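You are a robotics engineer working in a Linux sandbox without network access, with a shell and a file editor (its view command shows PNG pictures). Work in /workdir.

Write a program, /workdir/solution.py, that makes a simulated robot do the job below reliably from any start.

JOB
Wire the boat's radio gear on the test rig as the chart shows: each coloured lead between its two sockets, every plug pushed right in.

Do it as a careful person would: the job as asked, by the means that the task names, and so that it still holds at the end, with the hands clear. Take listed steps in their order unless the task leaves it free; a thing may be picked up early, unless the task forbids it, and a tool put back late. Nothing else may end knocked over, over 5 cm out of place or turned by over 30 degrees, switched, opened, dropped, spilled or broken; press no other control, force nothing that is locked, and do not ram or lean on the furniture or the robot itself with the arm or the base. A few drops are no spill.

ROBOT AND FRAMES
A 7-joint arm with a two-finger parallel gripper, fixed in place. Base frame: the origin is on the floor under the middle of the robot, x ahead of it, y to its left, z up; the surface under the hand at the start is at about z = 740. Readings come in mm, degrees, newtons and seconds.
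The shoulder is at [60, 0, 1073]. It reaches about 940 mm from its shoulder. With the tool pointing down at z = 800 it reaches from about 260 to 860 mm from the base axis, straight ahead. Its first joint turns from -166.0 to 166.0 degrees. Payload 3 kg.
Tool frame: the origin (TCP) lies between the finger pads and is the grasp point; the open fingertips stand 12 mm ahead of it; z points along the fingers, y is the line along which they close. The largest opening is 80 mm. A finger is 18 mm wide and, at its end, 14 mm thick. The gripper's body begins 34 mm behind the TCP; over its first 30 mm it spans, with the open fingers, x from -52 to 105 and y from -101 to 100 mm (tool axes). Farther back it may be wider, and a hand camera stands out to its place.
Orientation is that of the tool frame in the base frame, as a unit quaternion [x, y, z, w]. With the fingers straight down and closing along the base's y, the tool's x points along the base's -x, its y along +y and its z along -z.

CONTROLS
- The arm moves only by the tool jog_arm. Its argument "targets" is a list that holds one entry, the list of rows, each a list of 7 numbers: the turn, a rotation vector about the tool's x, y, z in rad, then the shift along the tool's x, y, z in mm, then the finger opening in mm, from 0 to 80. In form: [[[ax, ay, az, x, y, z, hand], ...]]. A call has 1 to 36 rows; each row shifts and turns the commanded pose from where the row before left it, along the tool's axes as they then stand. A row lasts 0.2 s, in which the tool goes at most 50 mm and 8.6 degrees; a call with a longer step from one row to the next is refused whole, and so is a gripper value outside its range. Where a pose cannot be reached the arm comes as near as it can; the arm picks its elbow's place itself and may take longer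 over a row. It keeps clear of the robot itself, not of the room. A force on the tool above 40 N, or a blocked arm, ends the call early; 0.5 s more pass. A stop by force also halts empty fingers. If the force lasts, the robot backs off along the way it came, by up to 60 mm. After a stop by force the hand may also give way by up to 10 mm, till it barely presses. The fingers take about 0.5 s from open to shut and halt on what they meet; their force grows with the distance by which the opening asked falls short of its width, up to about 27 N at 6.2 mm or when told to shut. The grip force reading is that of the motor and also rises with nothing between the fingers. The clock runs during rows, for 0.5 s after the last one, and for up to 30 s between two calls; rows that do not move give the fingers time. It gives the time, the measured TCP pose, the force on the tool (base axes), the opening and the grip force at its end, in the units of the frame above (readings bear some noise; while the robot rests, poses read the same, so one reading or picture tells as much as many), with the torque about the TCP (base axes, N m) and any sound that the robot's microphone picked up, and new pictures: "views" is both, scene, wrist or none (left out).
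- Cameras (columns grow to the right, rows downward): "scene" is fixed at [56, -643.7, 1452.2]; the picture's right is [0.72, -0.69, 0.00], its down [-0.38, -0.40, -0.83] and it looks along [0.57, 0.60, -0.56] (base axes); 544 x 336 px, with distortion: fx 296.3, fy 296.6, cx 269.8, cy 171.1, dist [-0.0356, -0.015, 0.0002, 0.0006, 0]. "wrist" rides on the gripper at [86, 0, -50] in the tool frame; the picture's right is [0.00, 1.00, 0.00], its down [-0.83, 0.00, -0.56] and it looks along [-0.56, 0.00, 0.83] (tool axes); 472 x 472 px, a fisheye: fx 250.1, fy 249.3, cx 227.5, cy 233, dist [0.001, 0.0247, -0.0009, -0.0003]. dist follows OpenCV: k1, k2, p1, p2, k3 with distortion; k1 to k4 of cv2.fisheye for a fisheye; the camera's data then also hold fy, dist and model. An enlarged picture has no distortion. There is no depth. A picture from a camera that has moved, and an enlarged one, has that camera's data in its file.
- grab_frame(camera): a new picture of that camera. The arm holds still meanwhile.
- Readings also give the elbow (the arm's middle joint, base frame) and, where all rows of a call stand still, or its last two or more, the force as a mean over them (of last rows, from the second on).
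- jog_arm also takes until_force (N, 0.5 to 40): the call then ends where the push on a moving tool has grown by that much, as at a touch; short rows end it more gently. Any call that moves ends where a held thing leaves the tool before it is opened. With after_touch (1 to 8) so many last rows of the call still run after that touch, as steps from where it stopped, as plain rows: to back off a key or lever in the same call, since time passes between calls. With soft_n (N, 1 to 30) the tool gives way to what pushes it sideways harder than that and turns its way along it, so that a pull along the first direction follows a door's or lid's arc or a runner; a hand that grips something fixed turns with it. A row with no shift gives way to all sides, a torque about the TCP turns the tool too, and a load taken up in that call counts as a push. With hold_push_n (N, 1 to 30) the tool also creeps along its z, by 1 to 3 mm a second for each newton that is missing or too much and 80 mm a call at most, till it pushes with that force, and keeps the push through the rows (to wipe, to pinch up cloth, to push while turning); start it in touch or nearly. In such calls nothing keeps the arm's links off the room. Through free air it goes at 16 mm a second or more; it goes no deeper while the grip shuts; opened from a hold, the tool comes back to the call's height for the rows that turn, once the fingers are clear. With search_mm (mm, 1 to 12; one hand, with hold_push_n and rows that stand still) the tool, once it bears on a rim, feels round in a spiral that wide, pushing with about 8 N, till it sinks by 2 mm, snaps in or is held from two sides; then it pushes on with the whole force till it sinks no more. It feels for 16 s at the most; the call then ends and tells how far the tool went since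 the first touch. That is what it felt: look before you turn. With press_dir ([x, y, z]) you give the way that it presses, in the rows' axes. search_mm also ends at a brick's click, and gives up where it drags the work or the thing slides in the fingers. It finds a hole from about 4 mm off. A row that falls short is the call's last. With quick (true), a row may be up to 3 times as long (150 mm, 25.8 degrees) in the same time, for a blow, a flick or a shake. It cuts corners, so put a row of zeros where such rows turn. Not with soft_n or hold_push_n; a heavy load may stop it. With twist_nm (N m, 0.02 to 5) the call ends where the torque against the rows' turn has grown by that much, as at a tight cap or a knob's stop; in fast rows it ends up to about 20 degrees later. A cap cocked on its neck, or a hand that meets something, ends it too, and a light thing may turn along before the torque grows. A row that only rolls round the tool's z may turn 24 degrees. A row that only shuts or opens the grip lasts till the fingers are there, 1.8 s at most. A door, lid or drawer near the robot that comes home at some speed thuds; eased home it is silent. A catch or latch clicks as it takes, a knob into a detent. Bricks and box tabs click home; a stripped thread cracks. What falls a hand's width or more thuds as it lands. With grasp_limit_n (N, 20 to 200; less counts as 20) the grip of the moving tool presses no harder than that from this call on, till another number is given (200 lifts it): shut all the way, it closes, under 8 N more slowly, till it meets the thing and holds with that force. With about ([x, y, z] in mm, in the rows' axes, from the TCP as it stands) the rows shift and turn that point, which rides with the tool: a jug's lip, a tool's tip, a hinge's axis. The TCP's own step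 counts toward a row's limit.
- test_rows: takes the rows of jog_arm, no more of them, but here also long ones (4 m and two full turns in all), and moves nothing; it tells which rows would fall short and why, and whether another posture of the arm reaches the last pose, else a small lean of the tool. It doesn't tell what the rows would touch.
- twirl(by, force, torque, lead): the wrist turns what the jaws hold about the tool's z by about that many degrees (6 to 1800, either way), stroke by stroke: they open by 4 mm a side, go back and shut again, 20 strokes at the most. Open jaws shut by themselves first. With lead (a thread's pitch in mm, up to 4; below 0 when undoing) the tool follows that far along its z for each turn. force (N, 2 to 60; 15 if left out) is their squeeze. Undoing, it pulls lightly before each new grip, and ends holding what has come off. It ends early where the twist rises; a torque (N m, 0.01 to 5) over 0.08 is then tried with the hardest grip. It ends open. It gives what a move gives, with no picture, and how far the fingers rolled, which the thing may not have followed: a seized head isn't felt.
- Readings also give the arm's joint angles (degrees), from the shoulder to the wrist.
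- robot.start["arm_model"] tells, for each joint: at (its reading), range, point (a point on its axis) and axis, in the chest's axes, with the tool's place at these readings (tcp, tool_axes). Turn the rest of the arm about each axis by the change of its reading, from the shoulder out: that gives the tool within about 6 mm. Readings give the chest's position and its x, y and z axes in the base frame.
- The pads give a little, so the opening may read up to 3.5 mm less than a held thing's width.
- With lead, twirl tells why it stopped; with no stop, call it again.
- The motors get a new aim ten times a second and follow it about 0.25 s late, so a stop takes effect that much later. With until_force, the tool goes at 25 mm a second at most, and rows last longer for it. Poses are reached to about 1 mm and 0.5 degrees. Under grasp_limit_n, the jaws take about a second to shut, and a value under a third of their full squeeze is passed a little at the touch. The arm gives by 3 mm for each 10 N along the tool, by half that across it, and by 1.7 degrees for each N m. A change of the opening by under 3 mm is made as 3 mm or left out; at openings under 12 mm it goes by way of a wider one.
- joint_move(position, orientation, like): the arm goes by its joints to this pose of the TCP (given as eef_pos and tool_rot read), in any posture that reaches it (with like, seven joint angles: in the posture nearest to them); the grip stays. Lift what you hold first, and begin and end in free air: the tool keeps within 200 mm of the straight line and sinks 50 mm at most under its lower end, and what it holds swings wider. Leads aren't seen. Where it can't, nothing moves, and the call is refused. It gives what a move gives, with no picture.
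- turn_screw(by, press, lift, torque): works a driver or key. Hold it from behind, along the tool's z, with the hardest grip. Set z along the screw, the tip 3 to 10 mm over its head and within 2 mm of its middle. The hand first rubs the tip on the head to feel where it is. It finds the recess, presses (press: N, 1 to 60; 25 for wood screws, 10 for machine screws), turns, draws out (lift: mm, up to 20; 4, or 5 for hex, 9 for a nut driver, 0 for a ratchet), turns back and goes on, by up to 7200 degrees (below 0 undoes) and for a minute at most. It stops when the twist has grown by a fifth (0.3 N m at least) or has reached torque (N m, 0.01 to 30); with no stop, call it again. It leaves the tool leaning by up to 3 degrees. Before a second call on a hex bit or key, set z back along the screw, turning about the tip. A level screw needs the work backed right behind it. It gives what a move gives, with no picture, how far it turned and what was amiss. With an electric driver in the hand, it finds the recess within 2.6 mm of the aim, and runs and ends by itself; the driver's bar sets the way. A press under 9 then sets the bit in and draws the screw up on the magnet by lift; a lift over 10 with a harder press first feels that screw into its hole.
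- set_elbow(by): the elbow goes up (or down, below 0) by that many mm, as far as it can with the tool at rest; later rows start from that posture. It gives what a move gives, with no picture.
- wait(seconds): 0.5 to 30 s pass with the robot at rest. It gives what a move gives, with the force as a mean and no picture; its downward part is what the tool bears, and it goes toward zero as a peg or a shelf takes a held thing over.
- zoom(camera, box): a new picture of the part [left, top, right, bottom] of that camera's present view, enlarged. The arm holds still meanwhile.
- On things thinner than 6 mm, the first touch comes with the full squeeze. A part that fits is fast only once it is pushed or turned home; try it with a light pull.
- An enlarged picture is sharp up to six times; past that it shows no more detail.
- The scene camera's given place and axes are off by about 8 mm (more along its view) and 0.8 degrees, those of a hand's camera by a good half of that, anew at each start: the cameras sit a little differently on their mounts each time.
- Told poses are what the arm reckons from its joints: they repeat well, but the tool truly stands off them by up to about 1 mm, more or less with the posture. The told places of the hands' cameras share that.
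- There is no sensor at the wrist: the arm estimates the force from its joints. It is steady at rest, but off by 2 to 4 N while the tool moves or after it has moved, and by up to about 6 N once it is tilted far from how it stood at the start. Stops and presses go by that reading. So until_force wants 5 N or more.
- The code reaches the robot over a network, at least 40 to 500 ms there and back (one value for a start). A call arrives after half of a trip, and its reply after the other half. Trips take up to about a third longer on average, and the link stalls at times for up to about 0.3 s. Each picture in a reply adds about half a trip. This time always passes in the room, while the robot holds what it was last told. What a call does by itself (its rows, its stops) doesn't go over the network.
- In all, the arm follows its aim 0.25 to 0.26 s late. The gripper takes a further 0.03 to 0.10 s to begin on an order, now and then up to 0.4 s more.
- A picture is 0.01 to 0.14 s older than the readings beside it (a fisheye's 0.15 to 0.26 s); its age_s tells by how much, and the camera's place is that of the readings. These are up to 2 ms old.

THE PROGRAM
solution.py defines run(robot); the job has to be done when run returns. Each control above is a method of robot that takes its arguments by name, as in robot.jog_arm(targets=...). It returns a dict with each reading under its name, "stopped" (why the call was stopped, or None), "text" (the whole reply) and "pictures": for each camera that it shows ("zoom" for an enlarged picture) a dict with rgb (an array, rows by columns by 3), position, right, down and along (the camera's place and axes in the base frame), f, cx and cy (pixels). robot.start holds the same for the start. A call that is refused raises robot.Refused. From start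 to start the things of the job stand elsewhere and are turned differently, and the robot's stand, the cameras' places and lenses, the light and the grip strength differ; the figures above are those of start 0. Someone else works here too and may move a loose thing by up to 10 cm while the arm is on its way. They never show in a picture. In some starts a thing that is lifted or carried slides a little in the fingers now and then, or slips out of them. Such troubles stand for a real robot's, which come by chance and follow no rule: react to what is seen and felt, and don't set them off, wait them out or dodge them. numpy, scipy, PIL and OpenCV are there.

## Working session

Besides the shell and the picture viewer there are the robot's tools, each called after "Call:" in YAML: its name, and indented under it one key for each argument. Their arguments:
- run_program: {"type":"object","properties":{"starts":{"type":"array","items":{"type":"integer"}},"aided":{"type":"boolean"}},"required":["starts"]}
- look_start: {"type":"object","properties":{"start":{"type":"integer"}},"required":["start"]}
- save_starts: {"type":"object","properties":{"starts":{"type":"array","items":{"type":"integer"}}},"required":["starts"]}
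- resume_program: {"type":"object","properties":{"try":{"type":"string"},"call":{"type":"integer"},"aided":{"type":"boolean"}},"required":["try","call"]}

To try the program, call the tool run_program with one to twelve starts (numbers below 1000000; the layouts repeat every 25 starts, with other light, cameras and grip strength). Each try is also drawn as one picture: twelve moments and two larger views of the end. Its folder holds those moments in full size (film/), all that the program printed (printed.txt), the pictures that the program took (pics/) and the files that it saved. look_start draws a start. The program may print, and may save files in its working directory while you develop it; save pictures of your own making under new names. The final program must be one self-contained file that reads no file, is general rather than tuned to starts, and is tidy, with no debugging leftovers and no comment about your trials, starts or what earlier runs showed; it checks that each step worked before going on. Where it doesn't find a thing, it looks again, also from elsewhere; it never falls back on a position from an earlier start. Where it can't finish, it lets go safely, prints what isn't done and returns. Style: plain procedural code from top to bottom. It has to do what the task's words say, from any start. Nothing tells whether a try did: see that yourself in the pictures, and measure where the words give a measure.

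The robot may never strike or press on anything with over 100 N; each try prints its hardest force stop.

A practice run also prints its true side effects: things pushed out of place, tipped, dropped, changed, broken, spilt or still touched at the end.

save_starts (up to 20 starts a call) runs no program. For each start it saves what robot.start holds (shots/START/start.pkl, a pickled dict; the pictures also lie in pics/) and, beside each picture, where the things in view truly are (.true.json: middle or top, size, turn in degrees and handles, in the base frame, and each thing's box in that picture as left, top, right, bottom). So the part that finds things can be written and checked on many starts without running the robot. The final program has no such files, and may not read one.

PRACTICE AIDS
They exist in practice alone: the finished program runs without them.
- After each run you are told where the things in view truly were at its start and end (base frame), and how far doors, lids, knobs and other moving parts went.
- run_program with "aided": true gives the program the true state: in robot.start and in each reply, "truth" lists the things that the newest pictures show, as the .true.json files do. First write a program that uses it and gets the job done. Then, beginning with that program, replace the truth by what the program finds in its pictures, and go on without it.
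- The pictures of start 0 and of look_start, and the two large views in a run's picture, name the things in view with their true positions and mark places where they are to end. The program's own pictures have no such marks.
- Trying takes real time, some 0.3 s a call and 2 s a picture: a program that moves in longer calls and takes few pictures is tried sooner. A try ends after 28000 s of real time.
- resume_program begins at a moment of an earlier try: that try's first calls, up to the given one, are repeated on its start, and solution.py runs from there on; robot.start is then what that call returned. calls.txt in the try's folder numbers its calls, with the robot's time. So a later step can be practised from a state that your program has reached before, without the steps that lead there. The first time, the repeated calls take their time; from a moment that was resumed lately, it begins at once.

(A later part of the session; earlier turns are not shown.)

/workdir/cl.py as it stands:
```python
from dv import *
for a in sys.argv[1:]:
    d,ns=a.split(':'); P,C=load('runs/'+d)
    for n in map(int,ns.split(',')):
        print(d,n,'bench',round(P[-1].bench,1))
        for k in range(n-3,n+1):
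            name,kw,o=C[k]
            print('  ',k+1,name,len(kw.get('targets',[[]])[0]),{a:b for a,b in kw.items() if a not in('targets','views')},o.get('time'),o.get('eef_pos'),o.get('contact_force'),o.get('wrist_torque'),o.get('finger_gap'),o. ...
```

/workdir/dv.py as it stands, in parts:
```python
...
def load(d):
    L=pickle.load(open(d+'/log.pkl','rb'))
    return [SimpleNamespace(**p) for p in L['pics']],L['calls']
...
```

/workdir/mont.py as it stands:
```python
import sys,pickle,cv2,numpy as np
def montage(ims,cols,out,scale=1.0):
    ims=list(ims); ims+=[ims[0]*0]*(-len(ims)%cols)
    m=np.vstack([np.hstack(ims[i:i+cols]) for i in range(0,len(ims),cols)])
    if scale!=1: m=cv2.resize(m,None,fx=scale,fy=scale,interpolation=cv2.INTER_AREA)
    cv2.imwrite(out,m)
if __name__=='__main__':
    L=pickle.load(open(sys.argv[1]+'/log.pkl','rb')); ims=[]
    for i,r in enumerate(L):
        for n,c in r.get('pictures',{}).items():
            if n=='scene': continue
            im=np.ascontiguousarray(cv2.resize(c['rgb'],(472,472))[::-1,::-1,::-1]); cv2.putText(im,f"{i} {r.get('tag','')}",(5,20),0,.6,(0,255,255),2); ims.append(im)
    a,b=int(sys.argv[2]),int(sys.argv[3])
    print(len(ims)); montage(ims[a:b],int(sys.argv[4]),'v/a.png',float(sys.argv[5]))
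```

```bash
cd /workdir; cat src/c_do.py; cat src/dev.py; cat dv.py; cat pv.py
```

```text
# ---------------------------------------------------------------- plugging in

OPENING = 22.0
LANE_X = -180.0


def lowest_tip(job):
    """The least height at which the fingertips can shut without rubbing on the bench."""
    return max(job.bench, BENCH_Z) + 1.2


def plug_grip(job, plug, pitch, roll, depth):
    """The tool pose that takes a plug's body from the sides, with the fingertips raised by at least depth."""
    frame = turned(plug.yaw, plug.pitch, roll)
    axes = frame @ tool_axes(0, pitch)
    place = plug.place - frame[:, 0] * (12 * np.sin(np.radians(pitch)) + 9 * np.cos(np.radians(pitch)) - 7.5)
    tips = place + finger_points(OPENING) @ axes.T
    rise = max((lowest_tip(job) + depth - tips[:, 2].min()) / frame[2, 2],
               1.0 - PLUG_HALF[2] - ((tips - plug.place) @ frame[:, 2]).min())
    return place + rise * frame[:, 2], axes


def seat_pose(job, held, socket):
    """A tool pose with room for the hand at which a held plug (its pose in the tool's frame) is in, or None."""
    for roll in (0, 6, -6, 11, -11):
        axes = turned(0, 0, roll) @ held[1].T
        seat = seat_of(job, socket) - axes @ held[0], axes
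        if all(can_take(job, shifted(seat, x), OPENING) for x in (-18, -8, 2)):
            return seat
    return None


def plan_grip(job, plug, socket, depth=0.0):
    """Tool poses (at the plug, at the socket) for a grip that suits both, or None."""
    for roll in (0, 7, -7, 14, -14):
        for pitch in (10, 6, 14, 18, 22, 2, 28):
            grip = plug_grip(job, plug, pitch, roll, depth)
            held = grip[1].T @ (plug.place - grip[0]), tool_axes(0, pitch).T
            seat = can_take(job, grip, OPENING) and seat_pose(job, held, socket)
            if seat:
                return grip, seat
    return None


def missed_near(job, colour, point, within):
    return sum(np.linalg.norm(miss[:2] - point[:2]) < within for miss in job.misses[colour])


def crowded(job, plug):
    """True if another plug lies where a finger has to come down beside this one."""
    others = [other.place + np.outer([-9, 0, 9, 15], direction(other.yaw)) for other in job.loose if other is not plug]
    along, aside, _ = abs((np.vstack([NO_LINE] + others) - plug.place) @ turned(plug.yaw)).T
    return ((along < 16) & (aside < OPENING / 2 + 20)).any()


def can_pick(job, plug, socket):
    if missed_near(job, plug.colour, plug.place, 12) or crowded(job, plug):
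        return False
    return plan_grip(job, plug, socket) is not None


def holds_plug(job):
    return 9.0 < job.reading["finger_gap"] < 15.0


def land(job, pose):
    """Come down to a pose from a little over it, stopping at a touch. Gives how far off the pose the tool ends."""
    move(job, *(shifted(pose, z=z) for z in (5, 3, 2, 1, 0)), step=4, rest=1, until_force=9)
    return tool_pose(job)[0] - pose[0]


def shut(job):
    """Shut the fingers; if their tips catch on the bench, go on a little higher."""
    move(job, opening=0.0, rest=4)
    if job.reading["stopped"]:
        move(job, shifted(job.aim, z=1.0), rest=4)


def let_go(job, opening=OPENING):
    move(job, opening=opening, rest=3, pressing=True)
    move(job, shifted(job.aim, -3, z=36), step=12)


def study_plug(job, plug, hover):
    """A close picture of a loose plug and its exact pose, since its cord may hold it tilted."""
    views = close_views(job, plug.place, hover, OPENING)
    fits = [fit_plug(job, views, plug.colour, plug.place + rise * UP, turned(plug.yaw, pitch),
                     [4, 3, 2, 8, 9, 9], 14, 200) for pitch, rise in ((0, 0.0), (-20, 3.5), (-40, 8.0))]
    place, axes, match = max(fits, key=lambda fit: fit[2])
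    note("close", plug.colour, len(views), (place - plug.place).round(1), Rotation.from_matrix(axes).as_euler("ZYX", degrees=True).round(0), round(plug.yaw), [round(float(f[2]), 2) for f in fits])
    return views[-1], SimpleNamespace(colour=plug.colour, place=place, yaw=heading_of(axes[:, 0]),
                                      pitch=np.degrees(np.arcsin(axes[2, 0])), match=match)


def pick_up(job, plug, socket):
    """Take a loose plug. Gives the tool's poses at the plug and for its socket, or None."""
    cam, plug = study_plug(job, plug, within_reach(job, shifted(plan_grip(job, plug, socket)[0], z=60)))
    frame = turned(plug.yaw, plug.pitch)
    beside = flat_grid(np.arange(-14, 10, 1.0), np.r_[-28:-9, 10:29.0], job.bench + 2) @ turned(plug.yaw).T
    top = flat_grid(np.arange(-9, 10, 1.0), np.arange(-4, 5, 1.0), PLUG_HALF[2]) @ frame.T
    cords_beside = covered(job, [cam], CHART, plug.place * [1, 1, 0] + beside) > 0.02
    cord_on_top = cords_beside and covered(job, [cam], CHART.keys() - {plug.colour}, plug.place + top) > 0.12
    plan = plan_grip(job, plug, socket, 3.2 if cords_beside else 0.0)
    # Plugged cords stand off the bench near their sockets, and a fingertip on one would lever its plug out.
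    if plug.match < 0.41 or plan is None or cord_on_top or (cords_beside and plug.place[0] > -100 and job.plugged):
        note("no pick", plan is None, cord_on_top, cords_beside)
        return None
    grip, seat = plan
    move(job, *way_to(job, shifted(grip, z=22), 38), step=25)
    off = land(job, grip)
    if np.linalg.norm(off) < 2.5:
        shut(job)
    note("grip", cords_beside, off.round(1), job.reading["finger_gap"], job.reading["finger_force"], "stretch", round(stretch(job, grip)), Rotation.from_matrix(grip[1] @ tool_axes(0)).as_euler("ZYX", degrees=True).round(0))
    if not holds_plug(job):
        let_go(job)
        return None
    return grip, shifted(seat, off @ frame[:, 0], z=off @ frame[:, 2])


def push_in(job, seat, **search):
    """Push the held plug along its pin. Gives how far short of its seat it ends, 0 if it was heard to snap in."""
    move(job, rest=5, pressing=True, hold_push_n=28, press_dir=[float(v) for v in job.aim[1][0]], **search)
    job.aim = tool_pose(job)
    note("push", (seat[0] - job.aim[0]).round(1), job.heard, job.reading["finger_gap"], job.reading.get("the tool went since the first touch"), str(job.reading["stopped"])[17:60], "stretch", round(stretch(job, seat)))
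    return 0.0 if "snap" in job.heard else abs(seat[0][0] - job.aim[0][0])


def insert(job, seat):
    """From just before its socket, feel for the hole with the held plug and push it home. True if it went in."""
    for width in (5, 9):
        short = push_in(job, seat, search_mm=width)
        found = short < 7.5
        if found and short > 0.0 and holds_plug(job):
            short = push_in(job, seat)
        if short < 1.5 or not holds_plug(job):
            break
        move(job, shifted(job.aim, seat[0][0] - 17 - job.aim[0][0]), step=3, rest=1)
        move(job, shifted(seat, -17), step=3, rest=1)
        if found:
            break
    return short < 1.5 and holds_plug(job)


def plug_in(job, plug, socket):
    """Take a loose plug to its socket; if it won't go in, lay it back. True if it is in."""
    poses = pick_up(job, plug, socket)
    if poses is None:
        job.misses[plug.colour].append(plug.place)
        return False
    grip, seat = poses
    way = way_to(job, shifted(seat, -65, z=28), 55) + [shifted(seat, -17, z=28), shifted(seat, -17)]
    arrived = move(job, *way, step=20, rest=1, until_force=14)
    if arrived and holds_plug(job) and insert(job, seat):
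        let_go(job)
        return check_socket(job, socket)
    note("failed", arrived, job.reading["finger_gap"])
    if holds_plug(job):
        move(job, *way_to(job, shifted(grip, z=4), 55), step=20, until_force=12)
        if job.setbacks[plug.colour]:
            job.misses[plug.colour].append(plug.place)
    let_go(job)
    return False


def gap_at(job, socket):
    """How far a plug's body stands off its socket's face, or None if no plug is seen in that socket."""
    home = seat_of(job, socket)
    move(job, *way_to(job, within_reach(job, (home + [5, 0, 80], tool_axes(0, 5))), 100), opening=OPENING, rest=2)
    cam = zoom_on(job, home, 32)
    place, _, match = fit_plug(job, [cam], COLOUR_AT[socket], home, np.eye(3), [3, 1, 0.1, 2, 1, 6], 14, 200)
    back = np.arange(-5.0, 12.0, 0.1)
    underside = flat_grid(-2 * PLUG_HALF[0] - back, place[1] + np.arange(-9, 9, 0.2), home[2] - PLUG_HALF[2] + 0.5)
    seen = sample(cam, cam.strength, underside)
    width = 0.2 * (seen > 0.5 * np.median(seen[:20, 30:60])).sum(1)
    gap = back[0] + 0.1 * (width > 10.5).sum()
    note("gap", socket, round(gap, 1), (place - home).round(1), round(match, 2))
    return gap if match > 0.33 and gap < 9.0 and max(place[0] - home[0], abs(place[1] - home[1])) < 3.0 else None


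def take_plugged(job, socket, gap):
    """Grip a plug that stands in its socket, gap short of home. Gives the tool's pose for home if it is held."""
    lying = SimpleNamespace(place=np.array([LANE_X, SOCKET_Y[5], job.bench + PLUG_HALF[2]]), yaw=0.0, pitch=0.0)
    plan = plan_grip(job, lying, socket)
    if plan is None:
        return None
    move(job, *way_to(job, shifted(plan[1], -gap, z=25), 60), opening=OPENING)
    if np.linalg.norm(land(job, shifted(plan[1], -gap))) < 2.5:
        shut(job)
    return plan[1] if holds_plug(job) else None


def check_socket(job, socket):
    """See whether a plug is in a socket, and push it home again if it stands proud. True if it is right in."""
    job.right_in.discard(socket)
    gap = gap_at(job, socket)
    for _ in range(2):
        if gap is None or gap < 1.2:
            break
        seat = take_plugged(job, socket, gap)
        if seat:
            push_in(job, seat)
        let_go(job)
        gap = gap_at(job, socket)
    job.plugged.discard(socket)
    if gap is not None:
        job.plugged.add(socket)
        if gap < 2.0:
            job.right_in.add(socket)
    return socket in job.right_in


# ---------------------------------------------------------------- laying a lead out by its cord

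CORD_OPENING = 18.0


def free_lane(job, leads, lead):
    """The y nearest to its sockets at which a loose lead can lie behind the plugged ones and clear of the others."""
    lanes = np.arange(130, -620, -10.0)
    x, y, _ = np.vstack([NO_LINE] + [other.cord for other in leads if other is not lead]).T
    crowd = np.clip((np.where(x > LANE_X - 65, 85, 65) - abs(y - lanes[:, None])) / 20, 0, 1) @ (x < LANE_X + 20)
    ground = flat_grid(LANE_X - np.arange(-10, 180, 4.0), np.arange(-70, 71, 4.0), 0.0)
    blocked = np.array([np.mean(height_at(job, ground + [0, lane, 0]) > job.bench + 12) for lane in lanes])
    wanted = SOCKET_Y[lead.empty].mean() + 15 * job.moves[lead.colour] * (-1) ** job.moves[lead.colour]
    return lanes[np.argmin(abs(lanes - wanted) / 100 + 0.3 * crowd + 200 * blocked)]


def plan_lay(job, leads, lead, i):
    """For a grip at a cord's point i: (heading of what will hang, its length, the turn to give it, its tip's goal)."""
    along = heading_of(lead.cord[i - 3] - lead.cord[i + 3])
    if not lead.filled:
        toward = along + 90 * np.sign((lead.cord.mean(0) - lead.cord[i] + [3, 0, 0]) @ direction(along + 90))
        length = LEAD_LENGTH / 2 - 7 + abs(lead.arc[i] - LEAD_LENGTH / 2)
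        return toward, length, wrap(-toward), np.array([LANE_X, free_lane(job, leads, lead), 0.0])
    anchor = SOCKET_Y[lead.filled[0]]
    side = np.sign(SOCKET_Y[lead.empty[0]] - anchor)
    heading = side * (70, 40, 90)[job.moves[lead.colour] % 3]
    others = np.vstack([np.zeros((1, 3))] + [other.cord for other in leads if other is not lead])
    tips = [np.array([x, anchor + side * y, 0.0]) for x in (-170, -150) for y in (95, 60, 120, 25)]
    room = [min(np.linalg.norm((others - tip + 20 * direction(heading))[:, :2], axis=1).min(), 40)
            - 10 * missed_near(job, lead.colour, tip, 40) for tip in tips]
    bend = wrap(lead.plugs[0].yaw - along) if lead.plugs else 0.0
    return along + bend / 2, lead.arc[i] + 5, wrap(heading - along - bend), tips[np.argmax(room)]


def cord_grips(job, views, lead):
    """The points at which a cord can be taken, best first: at its middle, or near the loose end of a plugged lead."""
    best = 60.0 if lead.filled else LEAD_LENGTH / 2
    pads = flat_grid(np.arange(-10, 11, 2.0), np.r_[-24:-5:2, 6:25:2.0], 0.0)
    costs = {}
    for i in range(3, len(lead.cord) - 3):
        if PLUG_LENGTH + 12 < lead.arc[i] < best + 85:
            point, along = lead.cord[i], heading_of(lead.cord[i + 3] - lead.cord[i - 3])
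            clutter = covered(job, views, CHART, point + pads @ turned(along).T)
            costs[i] = (abs(lead.arc[i] - best) / 12 + clutter * (150 if point[0] > -100 and job.plugged else 50)
                        + 5 * missed_near(job, lead.colour, point, 28))
    return sorted(costs, key=costs.get)


def cord_route(job, leads, lead, i, flip):
    """Tool poses that take a cord at its point i, lift the loose part off the bench and trail it down again."""
    toward, length, turn, tip = plan_lay(job, leads, lead, i)
    yaw = wrap(heading_of(lead.cord[i - 3] - lead.cord[i + 3]) + flip)
    low = lowest_tip(job) + 12.0
    grip = np.array([*lead.cord[i][:2], low])
    up = grip + (length + 30) * UP + (0.0 if lead.filled else 0.45 * length) * direction(toward)
    up[0] = np.clip(up[0], LANE_X - 50, max(grip[0], -75))
    places = [up] + [tip - back * length * direction(toward + turn) + (low + 4 + high * length) * UP for back, high in
                     ((0, 1.15), (0.07, 0.92), (0.3, 0.72), (0.7, 0.32), (0.92, 0.12), (1, 0))]
    if lead.filled:
        sleeve = np.array([-PLUG_LENGTH, SOCKET_Y[lead.filled[0]], low + SOCKET_RISE])
        slack = 0.9 * (LEAD_LENGTH - PLUG_LENGTH - lead.arc[i])
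        places = [sleeve + (place - sleeve) * min(slack / np.linalg.norm(place - sleeve), 1) for place in places]
        places[-1][2] = low + 4
    route = [(grip, tool_axes(yaw)), within_reach(job, (places[0], tool_axes(yaw)))]
    route += [(place, tool_axes(yaw + turn)) for place in places[1:]]
    fits = abs(yaw + turn) < 180 and all(can_take(job, pose, CORD_OPENING) for pose in route)
    return route if fits else None


def holds_cord(job):
    return 1.0 < job.reading["finger_gap"] < 5.0


def skim(job, pose):
    """Feel for the bench under a pose, and rise till the fingertips are barely clear of it."""
    job.aim = tool_pose(job)
    move(job, shifted(pose, z=-3.0), step=1.0, rest=1, pressing=True, until_force=9)
    touch = tool_pose(job)[0][2]
    move(job, shifted(job.aim, z=touch + 0.6 - job.aim[0][2]), rest=2, pressing=True)
    for _ in range(4):
        if tool_pose(job)[0][2] < touch + 0.3:
            move(job, shifted(job.aim, z=0.5), rest=2, pressing=True)
    note("skim", round(touch - 752, 1), round(tool_pose(job)[0][2] - touch, 1))


def carry_cord(job, *poses, **options):
    """Take a pinched cord through the poses. True if nothing stopped the hand and the cord is still held."""
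    move(job, *poses, step=15, **options)
    return not job.reading["stopped"] and np.linalg.norm(job.aim[0] - poses[-1][0]) < 20 and holds_cord(job)


def take_cord(job, colour, grip):
    """Look closely at a cord and pinch it, on the bench or where it arches over it. True if it is held."""
    point = np.array([*grip[0][:2], job.bench + 2])
    views = close_views(job, point + 8 * UP, within_reach(job, shifted(grip, z=70)), CORD_OPENING)
    aside, rise = np.meshgrid(np.arange(-24, 24.1, 0.5), np.arange(0, 50, 1.0))
    spots = point + aside[..., None] * grip[1][:, 1] + rise[..., None] * UP
    seen = np.min([np.mean([seen_at(job, [cam], colour, spots + along * grip[1][:, 0]) for along in (-3, 0, 3)], 0)
                   for cam in views], 0)
    merit = cv2.GaussianBlur(seen, (0, 0), 1.5, sigmaY=0.8) - 0.008 * abs(aside) - 0.004 * rise
    best = np.unravel_index(merit.argmax(), merit.shape)
    note("cord", colour, len(views), point.round(), round(heading_of(-grip[1][:, 0])), round(float(seen[best]), 2), aside[best], rise[best])
    if seen[best] < 0.5:
        return False
    arch = max(spots[best][2] + 6 - grip[0][2], 0.0)
    grip = np.array([*spots[best][:2], grip[0][2] + arch]), grip[1]
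    move(job, shifted(grip, z=20), step=25)
    off = land(job, grip)
    if np.linalg.norm(off) < 5.0:
        if not arch:
            skim(job, grip)
        shut(job)
    note("pinch", off.round(1), job.reading["finger_gap"])
    if not holds_cord(job):
        let_go(job, CORD_OPENING)
    return holds_cord(job)


def lay_out(job, views, leads, lead):
    """Lay a lead's loose plugs where they are easy to take and out of the way of other cords. True if it was moved."""
    routes = (cord_route(job, leads, lead, i, flip) for i in cord_grips(job, views, lead) for flip in (0, 180))
    route = next((route for route in routes if route), None)
    if route is None:
        note("no route", lead.colour)
        return False
    if not take_cord(job, lead.colour, route[0]):
        job.misses[lead.colour].append(route[0][0])
        return False
    wary = {"until_force": 10} if lead.filled else {}
    carried = carry_cord(job, route[1], until_force=10) and carry_cord(job, *route[2:-2], **wary)
    note("lay", carried, job.reading["finger_gap"], route[-1][0].round(), round(heading_of(-route[-1][1][:, 0])))
    if carried:
        move(job, *route[-2:], step=10, until_force=10)
        job.misses[lead.colour].clear()
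        job.moves[lead.colour] += 1
    elif holds_cord(job):
        move(job, (np.array([*route[0][0][:2], job.bench + 20]), job.aim[1]), step=15, until_force=12)
        job.misses[lead.colour].append(route[0][0])
    let_go(job, CORD_OPENING)
    return carried


def unplug(job, leads, lead):
    """Pull a half-plugged lead out again and lay it clear of the rig, where its cord can untwist."""
    socket = lead.filled[0]
    seat = take_plugged(job, socket, 0.0)
    if seat and move(job, shifted(seat, -20), step=2, rest=1) and holds_plug(job):
        job.plugged.discard(socket)
        job.right_in.discard(socket)
        job.moves[lead.colour], job.tugs[lead.colour] = 1, 0
        job.misses[lead.colour].clear()
        down = shifted(seat, LANE_X, free_lane(job, leads, lead) - SOCKET_Y[socket], 11 - SOCKET_RISE)
        way = [shifted(seat, -40, z=60), shifted(seat, -160, z=140), shifted(down, -110, z=150)]
        move(job, *way, step=15, until_force=14)
        if holds_plug(job):
            move(job, shifted(down, z=40), down, step=10, until_force=12)
    note("unplug", lead.colour, job.reading["finger_gap"], socket in job.plugged)
    let_go(job)


# ---------------------------------------------------------------- choosing the next step

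def first_plug(job, lead):
    """(plug, socket) to do next for a lead, or None if its plugs can't be taken as they lie."""
    if len(lead.plugs) < len(lead.empty):
        return None
    pairs = list(zip(lead.plugs, lead.empty))
    # The plug that opens the cord's loop goes first, so that the cord is never crossed over itself.
    if SOCKET_Y[lead.empty].mean() < np.mean([plug.place[1] for plug in lead.plugs]):
        pairs.reverse()
    return pairs[0] if can_pick(job, *pairs[0]) else None


def off_lane(lead):
    """How far a lead lies to the side of its sockets."""
    return abs(lead.cord[:, 1].mean() - SOCKET_Y[lead.empty].mean())


def in_the_way(other, lead):
    """True if a cord lies where a lead's plugs are to be carried, or where its loop is to lie."""
    span = np.r_[SOCKET_Y[lead.empty], [plug.place[1] for plug in lead.plugs]]
    x, y, _ = other.cord.T
    return ((x > LANE_X + 15) & (y > span.min() - 45) & (y < span.max() + 45)).any()


def to_lay_out(job, views, leads, lead):
    """The loose leads to lay out before this one is plugged in, the topmost first."""
    loose = [other for other in leads
             if not other.filled and job.moves[other.colour] < 3 and job.setbacks[other.colour] < 6]
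    wanted = [other for other in loose if other is not lead and in_the_way(other, lead)]
    lane_off = abs(free_lane(job, leads, lead) - SOCKET_Y[lead.empty].mean())
    ill_placed = lead.cord[:, 0].max() > LANE_X + 35 or off_lane(lead) > max(100, lane_off + 50)
    if not first_plug(job, lead) or (ill_placed and job.moves[lead.colour] < 3):
        wanted.append(lead)
    for below in wanted + [lead]:
        for other in loose:
            if other is not below and lies_under(job, views, below, other):
                wanted = [other] + [each for each in wanted if each is not other]
    return wanted


def next_step(job, views, leads):
    """Plug in one plug, or lay out one lead. A half-plugged lead is finished before another is begun."""
    plans = []
    for lead in leads:
        if lead.filled:
            wanted, cost = [] if first_plug(job, lead) else [lead], -10.0
        else:
            wanted = to_lay_out(job, views, leads, lead)
            cost = len(wanted) + off_lane(lead) / 150
        plans.append((cost + 3.0 * max(job.setbacks[lead.colour] - 2, 0), lead, wanted))
    _, lead, wanted = min(plans, key=lambda plan: plan[0])
    note("PLAN", " ".join(f"{l.colour[0]}{c:.1f}:{''.join(w.colour[0] for w in ws)}" for c, l, ws in plans))
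    if wanted and job.tugs[wanted[0].colour] >= 2 and lead.filled:
        unplug(job, leads, lead)
        progress = False
    elif wanted:
        lead = wanted[0]
        job.tugs[lead.colour] += len(lead.filled)
        progress = lay_out(job, views, leads, lead) and job.moves[lead.colour] < 4
    else:
        progress = plug_in(job, *first_plug(job, lead))
    if not progress:
        job.setbacks[lead.colour] += 1
        note("SETBACK", lead.colour)


# ---------------------------------------------------------------- the job

NEAR_ROW = [(-135, 60), (-135, -145), (-135, -350), (-135, -555)]
FAR_ROW = [(-270, 120), (-270, -120), (-270, -360), (-270, -600)]


def survey(job, views):
    """The pictures used and the leads that are not done yet, looking from further back if one isn't fully seen."""
    for socket in [k for k in COLOUR_AT if looks_plugged(job, views, k) != (k in job.plugged)]:
        check_socket(job, socket)
    colours = [colour for colour, sockets in CHART.items()
               if set(sockets) - job.plugged and job.setbacks[colour] < 12]
    leads = [find_lead(job, views, colour) for colour in colours]
    if any(len(lead.cord) < 55 or sum(plug.match > 0.5 for plug in lead.plugs) < len(lead.empty) for lead in leads):
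        views = views + look_down(job, FAR_ROW)
        leads = [find_lead(job, views, colour) for colour in colours]
    note("SCENE", sorted(job.plugged), " ".join(l.colour[0] + str(len(l.cord)) + "".join(f"({p.place[0]:.0f},{p.place[1]:.0f},{p.yaw:.0f}|{p.match:.2f})" for p in l.plugs) for l in leads))
    job.loose = [plug for lead in leads for plug in lead.plugs]
    for lead in leads:
        job.setbacks[lead.colour] += len(lead.cord) < 8
    return views, leads


def wire(job):
    """Survey and take a step, over and over, till every lead is plugged in or given up."""
    for _ in range(80):
        views, leads = survey(job, look_down(job, NEAR_ROW))
        if not leads:
            return
        seen = [lead for lead in leads if len(lead.cord) >= 8]
        if seen:
            next_step(job, views, seen)


def do_job(job):
    x, y, _ = job.robot.start["eef_pos"]
    lookouts = np.array([[x, y, 250.0], [450.0, 0.0, 250.0], [x, y, 300.0]]) + BENCH_Z * UP
    if not any(find_rig(job, lookout) and measure_rig(job) for lookout in lookouts):
        print("The rig's sockets were not found.")
        return
    views = look_down(job, NEAR_ROW) + look_down(job, FAR_ROW)
    job.lens = views[0]
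    job.shaded_tint = np.median(sorted((bench_tint(job, cam) for cam in views), key=lambda tint: tint[2])[:3], 0)
    map_obstacles(job, views)
    for _ in range(3):
        wire(job)
        plugged = sorted(job.plugged)
        for socket in plugged:
            check_socket(job, socket)
        if len(job.plugged) == len(plugged):
            break
    move(job, *way_to(job, (np.array([-260, SOCKET_Y[5], job.bench + 200]), tool_axes(0)), 120), opening=80)


def give_up(job):
    """Set down whatever is held, and lift the hand clear."""
    job.aim = tool_pose(job)
    if holds_plug(job) or holds_cord(job):
        move(job, shifted(job.aim, z=job.bench + 18 - job.aim[0][2]), step=10, until_force=9)
    move(job, opening=max(job.opening, OPENING), rest=3)
    move(job, shifted(job.aim, z=max(job.bench + 200 - job.aim[0][2], 0)), step=15)


def run(robot):
    job = new_job(robot)
    try:
        do_job(job)
    except robot.Refused as refusal:
        print(f"The robot refused a call: {refusal}")
        give_up(job)
    for socket, colour in sorted(COLOUR_AT.items()):
        if socket not in job.right_in:
            print(f"Not done: the {colour} lead is not right in the {SOCKET_NAMES[socket]} socket.")
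    print("setbacks", sum(job.setbacks.values()), "moves", sum(job.moves.values()))

import pickle as _pickle, traceback as _tb
_NOTES=[]; _PICS=[]
def note(*a,quiet=False):
    if quiet: return
    s=' '.join(str(x) for x in a); _NOTES.append(f'[{_STATE["n"]}|{len(_PICS)}] '+s)
_STATE={'n':0,'job':None}
class _Proxy:
    def __init__(s,r): s._r=r; s.start=r.start; s.Refused=r.Refused; s.calls=[]
    def __getattr__(s,k):
        f=getattr(s._r,k)
        def g(**kw):
            out=f(**kw); _STATE['n']+=1
            s.calls.append((k,kw,{a:b for a,b in out.items() if a!='pictures'}))
            if out.get('stopped'): note('STOPPED',out['stopped'])
            return out
        return g
_camera=camera
def camera(job,reply):
    c=_camera(job,reply); c.n=_STATE['n']; c.idx=len(_PICS); c.frame=(job.origin.copy(),job.frame.copy()); c.bench=job.bench
    _PICS.append(dict(vars(c))); return c
_run=run
def run(robot):
    p=_Proxy(robot)
    try: _run(p)
    except Exception: note(_tb.format_exc()); print('CRASH'); raise
    finally:
        _pickle.dump({'pics':_PICS,'calls':p.calls},open('log.pkl','wb'))
        open('notes.txt','w').write('\n'.join(_NOTES)+'\n')
import pickle,glob,sys,numpy as np,cv2
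from types import SimpleNamespace
from mont import montage
def load(d):
    L=pickle.load(open(d+'/log.pkl','rb'))
    return [SimpleNamespace(**p) for p in L['pics']],L['calls']
def flip(rgb,txt='',size=472):
    im=np.ascontiguousarray(cv2.resize(rgb,(size,size))[::-1,::-1,::-1]); cv2.putText(im,txt,(5,20),0,.6,(0,255,255),2); return im
def ortho(cams,z=742,g=1.5,txt='',X=(-400,60),Y=(-700,250)):
    import solution as S
    grid=S.flat_grid(np.arange(X[1],X[0],-g),np.arange(Y[1],Y[0],-g),z)
    cen=np.array([c.place[:2]+[50,0] for c in cams]); near=np.linalg.norm(grid[...,None,:2]-cen,axis=-1).argmin(-1)
    im=np.zeros(grid.shape[:2]+(3,),np.uint8)
    for k,c in enumerate(cams): im[near==k]=S.sample(c,c.rgb,grid)[near==k]
    im=np.ascontiguousarray(im[...,::-1]); cv2.putText(im,txt,(5,im.shape[0]-8),0,.6,(0,255,255),2); return im
def opx(p,g=1.5,X=(-400,60),Y=(-700,250)): return int((Y[1]-p[1])/g),int((X[1]-p[0])/g)
from dv import *
ims=[]
for a in sys.argv[2:]:
    d,ns=a.split(':'); P,C=load('runs/'+d)
    for n in map(int,ns.split(',')): ims.append(flip(P[n].rgb,f'{d[9:]}:{n}',300))
montage(ims,int(sys.argv[1]),'v/a.png',1)
```

```bash
cd /workdir; cat rigs.json; grep -E "rig|push|close|grip|SETBACK" runs/027_start102/notes.txt | head -60; ls runs/027_start102; for d in runs/027_*; do echo $d; grep " rig " $d/notes.txt; done
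```

```text
{"0": [743.0, 419.0, 0.0], "1": [742.0, 217.0, -0.0], "2": [478.0, 644.0, 45.0], "3": [335.0, 784.0, 45.0], "4": [335.0, 786.0, 45.0], "5": [743.0, 267.0, 0.0], "6": [336.0, 785.0, 45.0], "7": [743.0, 317.0, 0.0], "8": [742.0, 318.0, 0.0], "9": [335.0, 784.0, 45.0], "10": [742.0, 317.0, -0.0], "11": [743.0, 367.0, -0.0], "12": [743.0, 268.0, -0.0], "13": [742.0, 268.0, 0.0], "14": [742.0, 367.0, 0.0], "15": [743.0, 418.0, -0.0], "16": [742.0, 268.0, 0.0], "17": [406.0, 715.0, 45.0], "18": [743.0, 417.0, -0.0], "19": [821.0, -300.0, -45.0], "20": [477.0, 644.0, 45.0], "21": [743.0, 169.0, -0.0], "22": [744.0, 367.0, 0.0], "23": [372.0, 751.0, 45.0], "24": [744.0, 317.0, -0.0]}[16|14] rig [477.2 642.7   0. ] 45.03 762.5 mount [ 0.34 -1.46  5.68 -0.13 -0.09  0.27] 47 0.32
[83|52] close blue 2 [ 1.1 -0.1  0.6] [17. -1.  0.] 20 [0.73, 0.73, 0.49]
[86|52] grip False [0.3 0.6 0.4] 12.0 44.0 stretch 488 [ 17. -11.   0.]
[88|52] push [ 7.5 -0.8 -0.7]  12.0 [0.5, 0.7, 0.0]  stretch 647
[89|52] push [ 7.5 -0.9 -0.7]  12.0 None  stretch 647
[94|52] SETBACK blue
[107|62] close blue 2 [0.8 0.6 1. ] [16. -2.  0.] 19 [0.74, 0.74, 0.5]
[110|62] grip False [ 0.2 -0.2 -0.3] 12.0 43.7 stretch 488 [ 16. -12.   0.]
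[112|62] push [ 8.2 -1.1 -1.1]  12.0 [0.9, 0.9, 0.4]  stretch 647
[115|62] push [ 7.2 -0.8 -1. ]  12.0 [0.8, 0.9, 0.0]  stretch 647
[116|62] push [ 7.3 -0.7 -1.1]  12.0 None  stretch 647
[121|62] SETBACK blue
[134|72] close green 2 [1.3 0.5 0.7] [-5. -1. -0.] -4 [0.73, 0.73, 0.47]
[137|72] grip False [-0.   0.2 -0.3] 12.0 44.4 stretch 550 [ -5. -11.   0.]
[139|72] push [ 5.8 -1.  -1.2]  12.0 [1.8, 2.0, 0.4]  stretch 657
[140|72] push [ 5.6 -1.  -1.2]  12.0 None  stretch 657
[145|72] SETBACK green
[158|82] close green 2 [1.1 0.7 0.7] [-14.  -1.  -0.] -14 [0.74, 0.73, 0.73]
[161|82] grip False [-0.3 -0.2 -0.1] 12.2 44.3 stretch 547 [-14. -11.   0.]
[163|82] push [ 5.4 -1.  -0.8]  12.2 [1.0, 1.4, 0.0]  stretch 657
[164|82] push [ 5.5 -1.  -0.9]  12.2 None  stretch 657
[169|82] SETBACK green
[207|102] close blue 2 [-0.8  0.6  0.4] [ 6. -2.  0.] 10 [0.72, 0.72, 0.48]
[210|102] grip False [ 0.8 -0.3 -0.1] 12.2 43.8 stretch 484 [  6. -12.   0.]
[212|102] push [ 8.1 -1.  -0.1]  12.2 None  stretch 648
[215|102] push [ 7.6 -0.  -0. ]  12.2 [0.8, -0.3, 0.1]  stretch 648
[220|102] SETBACK blue
[258|122] close green 2 [1.1 0.8 0.9] [-5. -2.  2.] -5 [0.74, 0.74, 0.47]
[261|122] grip False [ 0.9 -0.5 -0.3] 12.0 44.1 stretch 548 [ -5. -12.   0.]
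[263|122] push [ 6.5 -1.2 -1.5]  12.0 [1.6, 1.8, 0.3]  stretch 658
[264|122] push [ 6.2 -1.2 -1.6]  12.0 None  stretch 658
[269|122] SETBACK green
[329|152] close white 2 [-1.  -1.1  1.3] [14. -1.  1.] 16 [0.55, 0.55, 0.37]
[332|152] grip False [ 0.   0.1 -0.5] 12.2 44.4 stretch 437 [ 14. -11.   0.]
[336|152] SETBACK white
[349|162] close white 2 [-1.3 -1.3  1.3] [17. -1.  1.] 19 [0.58, 0.58, 0.39]
[352|162] grip False [ 0.  -0.3 -0.3] 12.0 44.2 stretch 438 [ 17. -11.   0.]
[356|162] SETBACK white
[369|172] close white 2 [ 0.9 -0.1  3.6] [ -4.  -3. -12.] -3 [0.47, 0.47, 0.34]
[372|172] grip False [ 0.1  0.5 -0.3] 12.2 43.9 stretch 443 [ -4. -13.   0.]
[376|172] SETBACK white
[389|182] close orange 2 [0.5 0.2 1. ] [-7. -1.  0.] -4 [0.79, 0.78, 0.5]
[392|182] grip False [0.2 0.2 0.5] 12.0 44.3 stretch 437 [ -7. -11.   0.]
[394|182] push [ 7.8 -1.1 -0.8]  12.0 [0.5, 0.6, 0.2]  stretch 676
[397|182] push [ 7.1 -1.1 -0.6]  12.0 [0.3, 0.6, -0.1]  stretch 676
[398|182] push [ 6.9 -1.1 -0.7]  12.0 None  stretch 676
[403|182] SETBACK orange
[421|192] SETBACK yellow
[438|202] SETBACK yellow
[455|212] SETBACK yellow
[472|222] SETBACK yellow
[492|233] SETBACK yellow
[510|243] SETBACK yellow
[532|253] SETBACK red
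[555|263] SETBACK red
[572|273] SETBACK red
[588|283] SETBACK white
[679|323] SETBACK orange
[692|333] close orange 2 [ 0.6 -0.   0.9] [-56.   0.  -1.] -54 [0.77, 0.77, 0.77]
[695|333] grip False [ 0.6 -0.2 -0. ] 12.0 44.0 stretch 437 [-56. -10.   0.]
calls.txt
film
film.png
log.pkl
notes.txt
pics
printed.txt
solution.py
runs/027_start102
[16|14] rig [477.2 642.7   0. ] 45.03 762.5 mount [ 0.34 -1.46  5.68 -0.13 -0.09  0.27] 47 0.32
runs/027_start118
[16|14] rig [742.3 418.3   0. ] 0.01 763.1 mount [ 2.97  0.06 -1.73 -0.01  0.03  0.06] 42 0.16
runs/027_start122
[20|17] rig [742.4 367.8   0. ] -0.04 763.1 mount [-0.88 -2.07  7.71  0.45 -0.54 -0.1 ] 49 0.17
runs/027_start123
[20|17] rig [371.9 750.4   0. ] 44.95 763.0 mount [-0.84  2.34 -5.03 -0.3  -0.05  0.44] 40 0.18
runs/027_start130
[16|14] rig [743.  268.3   0. ] -0.07 763.3 mount [-4.59 -0.06  1.64  0.46 -0.47 -0.17] 48 0.22
runs/027_start144
[16|14] rig [ 821.  -299.7    0. ] -45.03 763.1 mount [-2.02 -2.15 -9.59 -0.   -0.04  0.42] 49 0.21
runs/027_start145
[16|14] rig [477.7 643.5   0. ] 45.02 763.0 mount [ -0.84   3.19 -13.97  -0.11   0.3    0.25] 41 0.2
runs/027_start150
[16|14] rig [742.  417.9   0. ] 0.04 763.1 mount [-4.13  1.39  2.72  0.28  0.61 -1.4 ] 44 0.29
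runs/027_start22
[20|17] rig [742.3 367.9   0. ] 0.08 762.5 mount [ -1.51  -0.03 -13.76   0.16  -0.56   0.39] 48 0.24
runs/027_start60
```

```bash
cd /workdir; python3 pv.py 4 027_start102:6,7,8,9,10,11,12,13; python3 cl.py 027_start102:88; cat runs/027_start102/printed.txt | tail -30; grep -E "push" runs/027_start118/notes.txt | head
```

```text
027_start102 88 bench 739.5
   86 jog_arm 4 {} 221.4 [607.8, 215.3, 755.1] [-1.1, 1.3, -1.0] [-0.1, 0.02, 0.08] 12.0 44.0 None None
   87 jog_arm 16 {'until_force': 14} 232.7 [701.0, 376.2, 771.3] [0.0, 1.8, -2.1] [-0.12, 0.16, 0.1] 12.0 44.1 None None
   88 jog_arm 5 {'hold_push_n': 28, 'press_dir': [-0.9846957826464217, -0.00043502956686338194, 0.17428145738324372], 'search_mm': 5} 251.0 [706.3, 383.6, 771.7] [-5.4, -0.6, -0.3] [-0.12, -0.04, 0.1] 12.0 43.8 None None
   89 jog_arm 5 {'hold_push_n': 28, 'press_dir': [-0.9847542527477811, -0.0015166476642415774, 0.17394470809720564]} 252.1 [706.2, 383.6, 771.7] [-5.7, -1.2, -0.2] [-0.21, -0.21, 0.01] 12.0 44.0 None None
Not done: the red lead is not right in the battery socket.
Not done: the yellow lead is not right in the motor socket.
Not done: the red lead is not right in the controller power socket.
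Not done: the yellow lead is not right in the controller drive socket.
Not done: the white lead is not right in the controller signal socket.
Not done: the orange lead is not right in the receiver ch 1 socket.
Not done: the white lead is not right in the receiver ch 2 socket.
Not done: the blue lead is not right in the receiver ch 3 socket.
Not done: the green lead is not right in the receiver ch 4 socket.
Not done: the orange lead is not right in the servo socket.
Not done: the blue lead is not right in the lamp socket.
Not done: the green lead is not right in the horn socket.
setbacks 68 moves 20
[59|34] push [ 2.6  0.5 -1.4]  12.4 [5.7, -0.1, 1.3]  it sank and bears again, or is held from t stretch 561
[60|34] push [ 0.4  0.4 -1.2] snap 12.2 None  stretch 561
[77|41] push [ 1.3  0.7 -0.7] snap 12.2 [8.1, -0.1, 0.5]  it sank and bears again, or is held from t stretch 561
[114|54] push [ 0.3  0.5 -0. ] snap 12.2 [7.6, 0.1, 0.5]  it sank and bears again, or is held from t stretch 566
[131|61] push [ 0.2  0.6 -1.1] snap 12.2 [8.0, -0.1, 0.4]  it sank and bears again, or is held from t stretch 558
[188|80] push [ 0.7  0.5 -1.1] snap 12.2 [7.9, 0.0, 0.7]  it sank and bears again, or is held from t stretch 572
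[205|87] push [ 1.4  0.4 -1.1] snap 12.2 [7.7, 0.1, 0.6]  it sank and bears again, or is held from t stretch 557
[222|94] push [ 0.2  0.7 -0.8] snap 12.2 [7.5, -0.1, 0.4]  it sank and bears again, or is held from t stretch 566
[239|101] push [-0.5  0.4 -1.1] snap 12.2 [7.3, 0.1, 0.5]  it sank and bears again, or is held from t stretch 589
[296|120] push [ 0.3  0.7 -0.6] snap 12.2 [8.5, -0.2, 0.6]  it sank and bears again, or is held from t stretch 614
```

View /workdir/v/a.png

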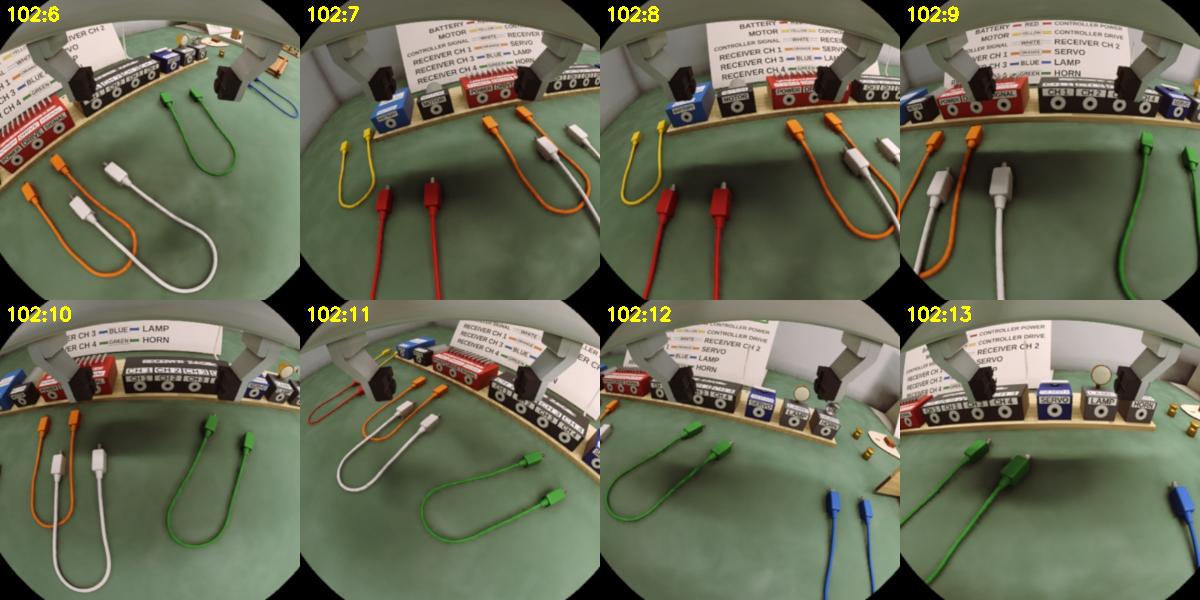

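```bash
cd /workdir; python3 - <<'E'
from dv import *
P,C=load('runs/027_start102')
for n in (0,15,86,87,88,89,112,139,140,394,335,336):
    k,kw,o=C[n-1] if n else C[0]
    print(n,k,{a:b for a,b in kw.items() if a!='targets'}); print('   ',o['text'][:700].replace('\n',' | '))
E
python3 - <<'E'
import pickle
s=pickle.load(open('/workdir/shots/102/start.pkl','rb'))
print(s['arm_model']); print(s['text'][:600])
E
```

```text
0 jog_arm {'views': 'none'}
    time: 3.4 | eef_pos: [392.3, 119.1, 990.1] | tool_rot: [-0.168, 0.962, 0.037, 0.214] | contact_force: [-1.8, 1.5, -1.2] | mean force: [-1.27, 1.4, -0.95] | wrist_torque: [-0.01, -0.14, -0.17] | finger_gap: 80.0 | finger_force: 0.0 | joint angles: [59.8, -53.4, -53.6, 170.7, -69.3, 39.3, 45.0] | elbow: [5.1, -227.0, 1300.8] | joints allow a turn about the tool's z of: [90.0, -40.0] | chest position: [0.0, 0.1, 1072.9] | chest axes: [[1.0, 0.0, 0.0], [0.0, 1.0, 0.0], [0.0, 0.0, 1.0]]
15 jog_arm {'views': 'wrist'}
    time: 29.0 | eef_pos: [703.9, 260.8, 850.6] | tool_rot: [-0.45, 0.883, -0.052, 0.125] | contact_force: [-1.5, 2.6, -2.8] | mean force: [-0.99, 2.16, -2.22] | wrist_torque: [-0.32, -0.26, -0.22] | finger_gap: 80.0 | finger_force: 0.0 | joint angles: [143.7, -84.1, -98.4, 99.2, -99.1, 72.8, 11.2] | elbow: [363.1, -121.1, 1092.8] | joints allow a turn about the tool's z of: [110.0, -220.0] | chest position: [0.0, 0.1, 1072.9] | chest axes: [[1.0, 0.0, 0.0], [0.0, 1.0, 0.0], [0.0, 0.0, 1.0]]
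86 jog_arm {'views': 'none'}
    time: 221.4 | eef_pos: [607.8, 215.3, 755.1] | tool_rot: [-0.515, 0.851, 0.052, 0.087] | contact_force: [-1.1, 1.3, -1.0] | mean force: [-0.93, 1.35, -1.02] | wrist_torque: [-0.1, 0.02, 0.08] | finger_gap: 12.0 | finger_force: 44.0 | joint angles: [131.6, -81.9, -111.0, 114.7, -92.1, 56.0, 3.0] | elbow: [327.9, -186.0, 1088.1] | joints allow a turn about the tool's z of: [110.0, -210.0] | chest position: [0.0, 0.1, 1072.9] | chest axes: [[1.0, 0.0, 0.0], [0.0, 1.0, 0.0], [0.0, 0.0, 1.0]]
87 jog_arm {'views': 'none', 'until_force': 14}
    time: 232.7 | eef_pos: [701.0, 376.2, 771.3] | tool_rot: [-0.382, 0.92, 0.035, 0.081] | contact_force: [0.0, 1.8, -2.1] | wrist_torque: [-0.12, 0.16, 0.1] | finger_gap: 12.0 | finger_force: 44.1 | joint angles: [163.6, -88.3, -106.6, 78.7, -87.9, 64.4, 17.3] | elbow: [386.0, -13.0, 1059.0] | joints allow a turn about the tool's z of: [100.0, -220.0] | chest position: [0.0, 0.1, 1072.9] | chest axes: [[1.0, 0.0, 0.0], [0.0, 1.0, 0.0], [0.0, 0.0, 1.0]]
88 jog_arm {'views': 'none', 'hold_push_n': 28, 'press_dir': [-0.9846957826464217, -0.00043502956686338194, 0.17428145738324372], 'search_mm': 5}
    time: 251.0 | eef_pos: [706.3, 383.6, 771.7] | tool_rot: [-0.382, 0.92, 0.035, 0.08] | contact_force: [-5.4, -0.6, -0.3] | mean force: [-5.2, -0.52, -0.24] | wrist_torque: [-0.12, -0.04, 0.1] | finger_gap: 12.0 | finger_force: 43.8 | joint angles: [164.7, -92.3, -102.2, 75.9, -92.0, 67.9, 16.4] | elbow: [384.9, -5.0, 1043.1] | out of reach, approached as far as the arm can: row 5 (row 5: joint 1, 2 at its end (1 is at the shoulder); short by 0.0 mm and 0.0 degrees) | joints allow a turn about the tool's z of: [100.0, -220.0] | the tool went since the first touch: [0.5, 0.7, 0.0] | chest position: [-0.1, 0.0, 1072.9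] | chest axes: [[1.0, 0.0, 0.0001], [0.0, 1.0, 0.0001], [-0.0001, -0.0001, 1.0]]
89 jog_arm {'views': 'none', 'hold_push_n': 28, 'press_dir': [-0.9847542527477811, -0.0015166476642415774, 0.17394470809720564]}
    time: 252.1 | eef_pos: [706.2, 383.6, 771.7] | tool_rot: [-0.382, 0.92, 0.035, 0.079] | contact_force: [-5.7, -1.2, -0.2] | wrist_torque: [-0.21, -0.21, 0.01] | finger_gap: 12.0 | finger_force: 44.0 | joint angles: [163.7, -98.8, -95.0, 76.0, -99.9, 73.5, 15.9] | elbow: [381.9, -9.0, 1018.0] | out of reach, approached as far as the arm can: row 1 (row 1: joint 1, 2 at its end (1 is at the shoulder); short by 0.0 mm and 0.0 degrees) | joints allow a turn about the tool's z of: [100.0, -220.0] | chest position: [-0.1, 0.0, 1072.9] | chest axes: [[1.0, 0.0, 0.0001], [0.0, 1.0, 0.0001], [-0.0001, -0.0001, 1.0]]
112 jog_arm {'views': 'none', 'hold_push_n': 28, 'press_dir': [-0.9849272690959042, -0.0004263811294131644, 0.1729684734002626], 'search_mm': 5}
    time: 338.3 | eef_pos: [705.3, 383.0, 771.2] | tool_rot: [-0.382, 0.92, 0.034, 0.078] | contact_force: [-3.5, -0.9, 0.9] | mean force: [-3.42, -0.94, 0.94] | wrist_torque: [-0.11, 0.08, -0.05] | finger_gap: 12.0 | finger_force: 43.8 | joint angles: [164.6, -92.2, -102.4, 76.0, -91.9, 68.0, 16.5] | elbow: [385.0, -6.0, 1043.0] | out of reach, approached as far as the arm can: row 5 (row 5: joint 1, 2 at its end (1 is at the shoulder); short by 0.0 mm and 0.0 degrees) | joints allow a turn about the tool's z of: [100.0, -220.0] | the tool went since the first touch: [0.9, 0.9, 0.4] | chest position: [-0.1, 0.0, 1072.9] | chest axes: [[1.0, 0.0, 0.0001], [0.0, 1.0, 0.0001], [-0.0001, -0.0001, 1.0]]
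139 jog_arm {'views': 'none', 'hold_push_n': 28, 'press_dir': [-0.9845350594172351, 0.002091971127597591, 0.1751751707152093], 'search_mm': 5}
    time: 437.6 | eef_pos: [732.4, 359.1, 771.4] | tool_rot: [-0.381, 0.921, 0.035, 0.079] | contact_force: [-7.8, -1.9, -0.3] | mean force: [-7.09, -1.68, -0.29] | wrist_torque: [-0.29, 0.04, -0.04] | finger_gap: 12.0 | finger_force: 44.2 | joint angles: [164.6, -91.8, -103.2, 72.0, -89.6, 67.2, 12.2] | elbow: [385.1, -6.0, 1044.0] | out of reach, approached as far as the arm can: row 5 (row 5: joint 1, 2 at its end (1 is at the shoulder); short by 0.0 mm and 0.0 degrees) | joints allow a turn about the tool's z of: [100.0, -220.0] | the tool went since the first touch: [1.8, 2.0, 0.4] | chest position: [-0.2, 0.0, 1072.9] | chest axes: [[1.0, 0.0, 0.0002], [0.0, 1.0, 0.0001], [-0.0002, -0.0001, 1.0]]
140 jog_arm {'views': 'none', 'hold_push_n': 28, 'press_dir': [-0.9850886553637961, 0.001023619309644432, 0.17204445145675998]}
    time: 438.7 | eef_pos: [732.6, 359.2, 771.4] | tool_rot: [-0.381, 0.921, 0.035, 0.08] | contact_force: [-6.7, -2.9, -1.1] | wrist_torque: [-0.13, -0.07, 0.03] | finger_gap: 12.0 | finger_force: 44.0 | joint angles: [163.5, -98.7, -94.8, 72.1, -98.8, 73.0, 11.8] | elbow: [382.0, -9.9, 1018.1] | out of reach, approached as far as the arm can: row 1 (row 1: joint 1, 2 at its end (1 is at the shoulder); short by 0.0 mm and 0.0 degrees) | joints allow a turn about the tool's z of: [100.0, -220.0] | chest position: [-0.2, 0.0, 1072.9] | chest axes: [[1.0, 0.0, 0.0002], [0.0, 1.0, 0.0001], [-0.0002, -0.0001, 1.0]]
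394 jog_arm {'views': 'none', 'hold_push_n': 28, 'press_dir': [-0.9846929485663517, -0.0017683906425725404, 0.17428904107326915], 'search_mm': 5}
    time: 1272.4 | eef_pos: [772.2, 316.9, 771.6] | tool_rot: [-0.383, 0.92, 0.034, 0.079] | contact_force: [-2.9, -0.8, -3.0] | mean force: [-3.31, -0.78, -1.84] | wrist_torque: [-0.24, 0.17, -0.08] | finger_gap: 12.0 | finger_force: 44.3 | joint angles: [164.6, -92.0, -103.7, 65.1, -86.7, 66.9, 4.5] | elbow: [384.9, -5.9, 1043.1] | out of reach, approached as far as the arm can: row 5 (row 5: joint 1, 2 at its end (1 is at the shoulder); short by 0.0 mm and 0.0 degrees) | joints allow a turn about the tool's z of: [110.0, -210.0] | the tool went since the first touch: [0.5, 0.6, 0.2] | chest position: [0.0, 0.1, 1072.9] | chest axes: [[1.0, 0.0, 0.0], [0.0, 1.0, 0.0], [0.0, 0.0, 1.0]]
335 jog_arm {'views': 'none'}
    time: 1074.8 | eef_pos: [490.9, 326.3, 759.4] | tool_rot: [-0.492, 0.865, 0.047, 0.084] | contact_force: [-0.7, 1.3, -1.2] | mean force: [-0.77, 1.36, -1.31] | wrist_torque: [-0.23, -0.1, 0.09] | finger_gap: 22.1 | finger_force: 0.1 | joint angles: [140.1, -82.7, -109.3, 125.1, -100.6, 60.2, 27.9] | elbow: [353.0, -144.0, 1085.9] | joints allow a turn about the tool's z of: [90.0, -230.0] | chest position: [0.0, 0.1, 1072.9] | chest axes: [[1.0, 0.0, 0.0], [0.0, 1.0, 0.0], [0.0, 0.0, 1.0]]
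336 jog_arm {'views': 'none'}
    time: 1076.5 | eef_pos: [489.2, 323.5, 795.4] | tool_rot: [-0.492, 0.865, 0.047, 0.084] | contact_force: [-2.5, 1.7, -3.5] | wrist_torque: [-0.07, -0.19, -0.16] | finger_gap: 22.1 | finger_force: 0.1 | joint angles: [138.1, -80.1, -105.4, 127.6, -96.7, 62.0, 27.4] | elbow: [346.7, -151.1, 1106.0] | joints allow a turn about the tool's z of: [90.0, -230.0] | chest position: [0.0, 0.1, 1072.9] | chest axes: [[1.0, 0.0, 0.0], [0.0, 1.0, 0.0], [0.0, 0.0, 1.0]]
{'at': [18.37, -36.73, 1.17, 147.58, 0.74, 69.17, 19.04], 'range': [[-164.0, 164.0], [-99.0, 99.0], [-164.0, 164.0], [6.0, 174.0], [-164.0, 164.0], [-33.0, 179.0], [-209.0, 119.0]], 'point': [[60.0, 0.0, 0.0], [60.0, 0.0, 0.0], [-119.3, -59.6, 253.3], [-57.1, -37.1, 302.6], [309.5, 90.6, 243.0], [309.5, 90.6, 243.0], [392.6, 119.3, 135.9]], 'axis': [[0.0, 0.0, 1.0], [-0.3152, 0.949, 0.0], [-0.5675, -0.1885, 0.8015], [-0.3307, 0.9437, -0.0122], [0.8833, 0.3049, -0.356], [-0.3264, 0.9452, -0.0001], [-0.0004, -0.0003, -1.0]], 'slides': [False, False, False, False, False, False, False], 'tcp': [392.6, 119.2, 35.9], 'tool_axes': [[-1.0, -0.0001, 0.0004], [-0.0001, 1.0, -0.0003], [-0.0004, -0.0003, -1.0]]}
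time: 0.0
eef_pos: [392.6, 119.3, 1109.1]
tool_rot: [0.0, 1.0, 0.0, 0.0]
contact_force: [0.0, 0.0, 0.0]
wrist_torque: [0.0, 0.0, 0.0]
finger_gap: 80.0
finger_force: 0.0
joint angles: [18.4, -36.7, 1.2, 147.6, 0.7, 69.2, 19.0]
elbow: [-57.1, -37.1, 1375.9]
chest position: [0.0, 0.1, 1072.9]
chest axes: [[1.0, 0.0, 0.0], [0.0, 1.0, 0.0], [0.0, 0.0, 1.0]]
```

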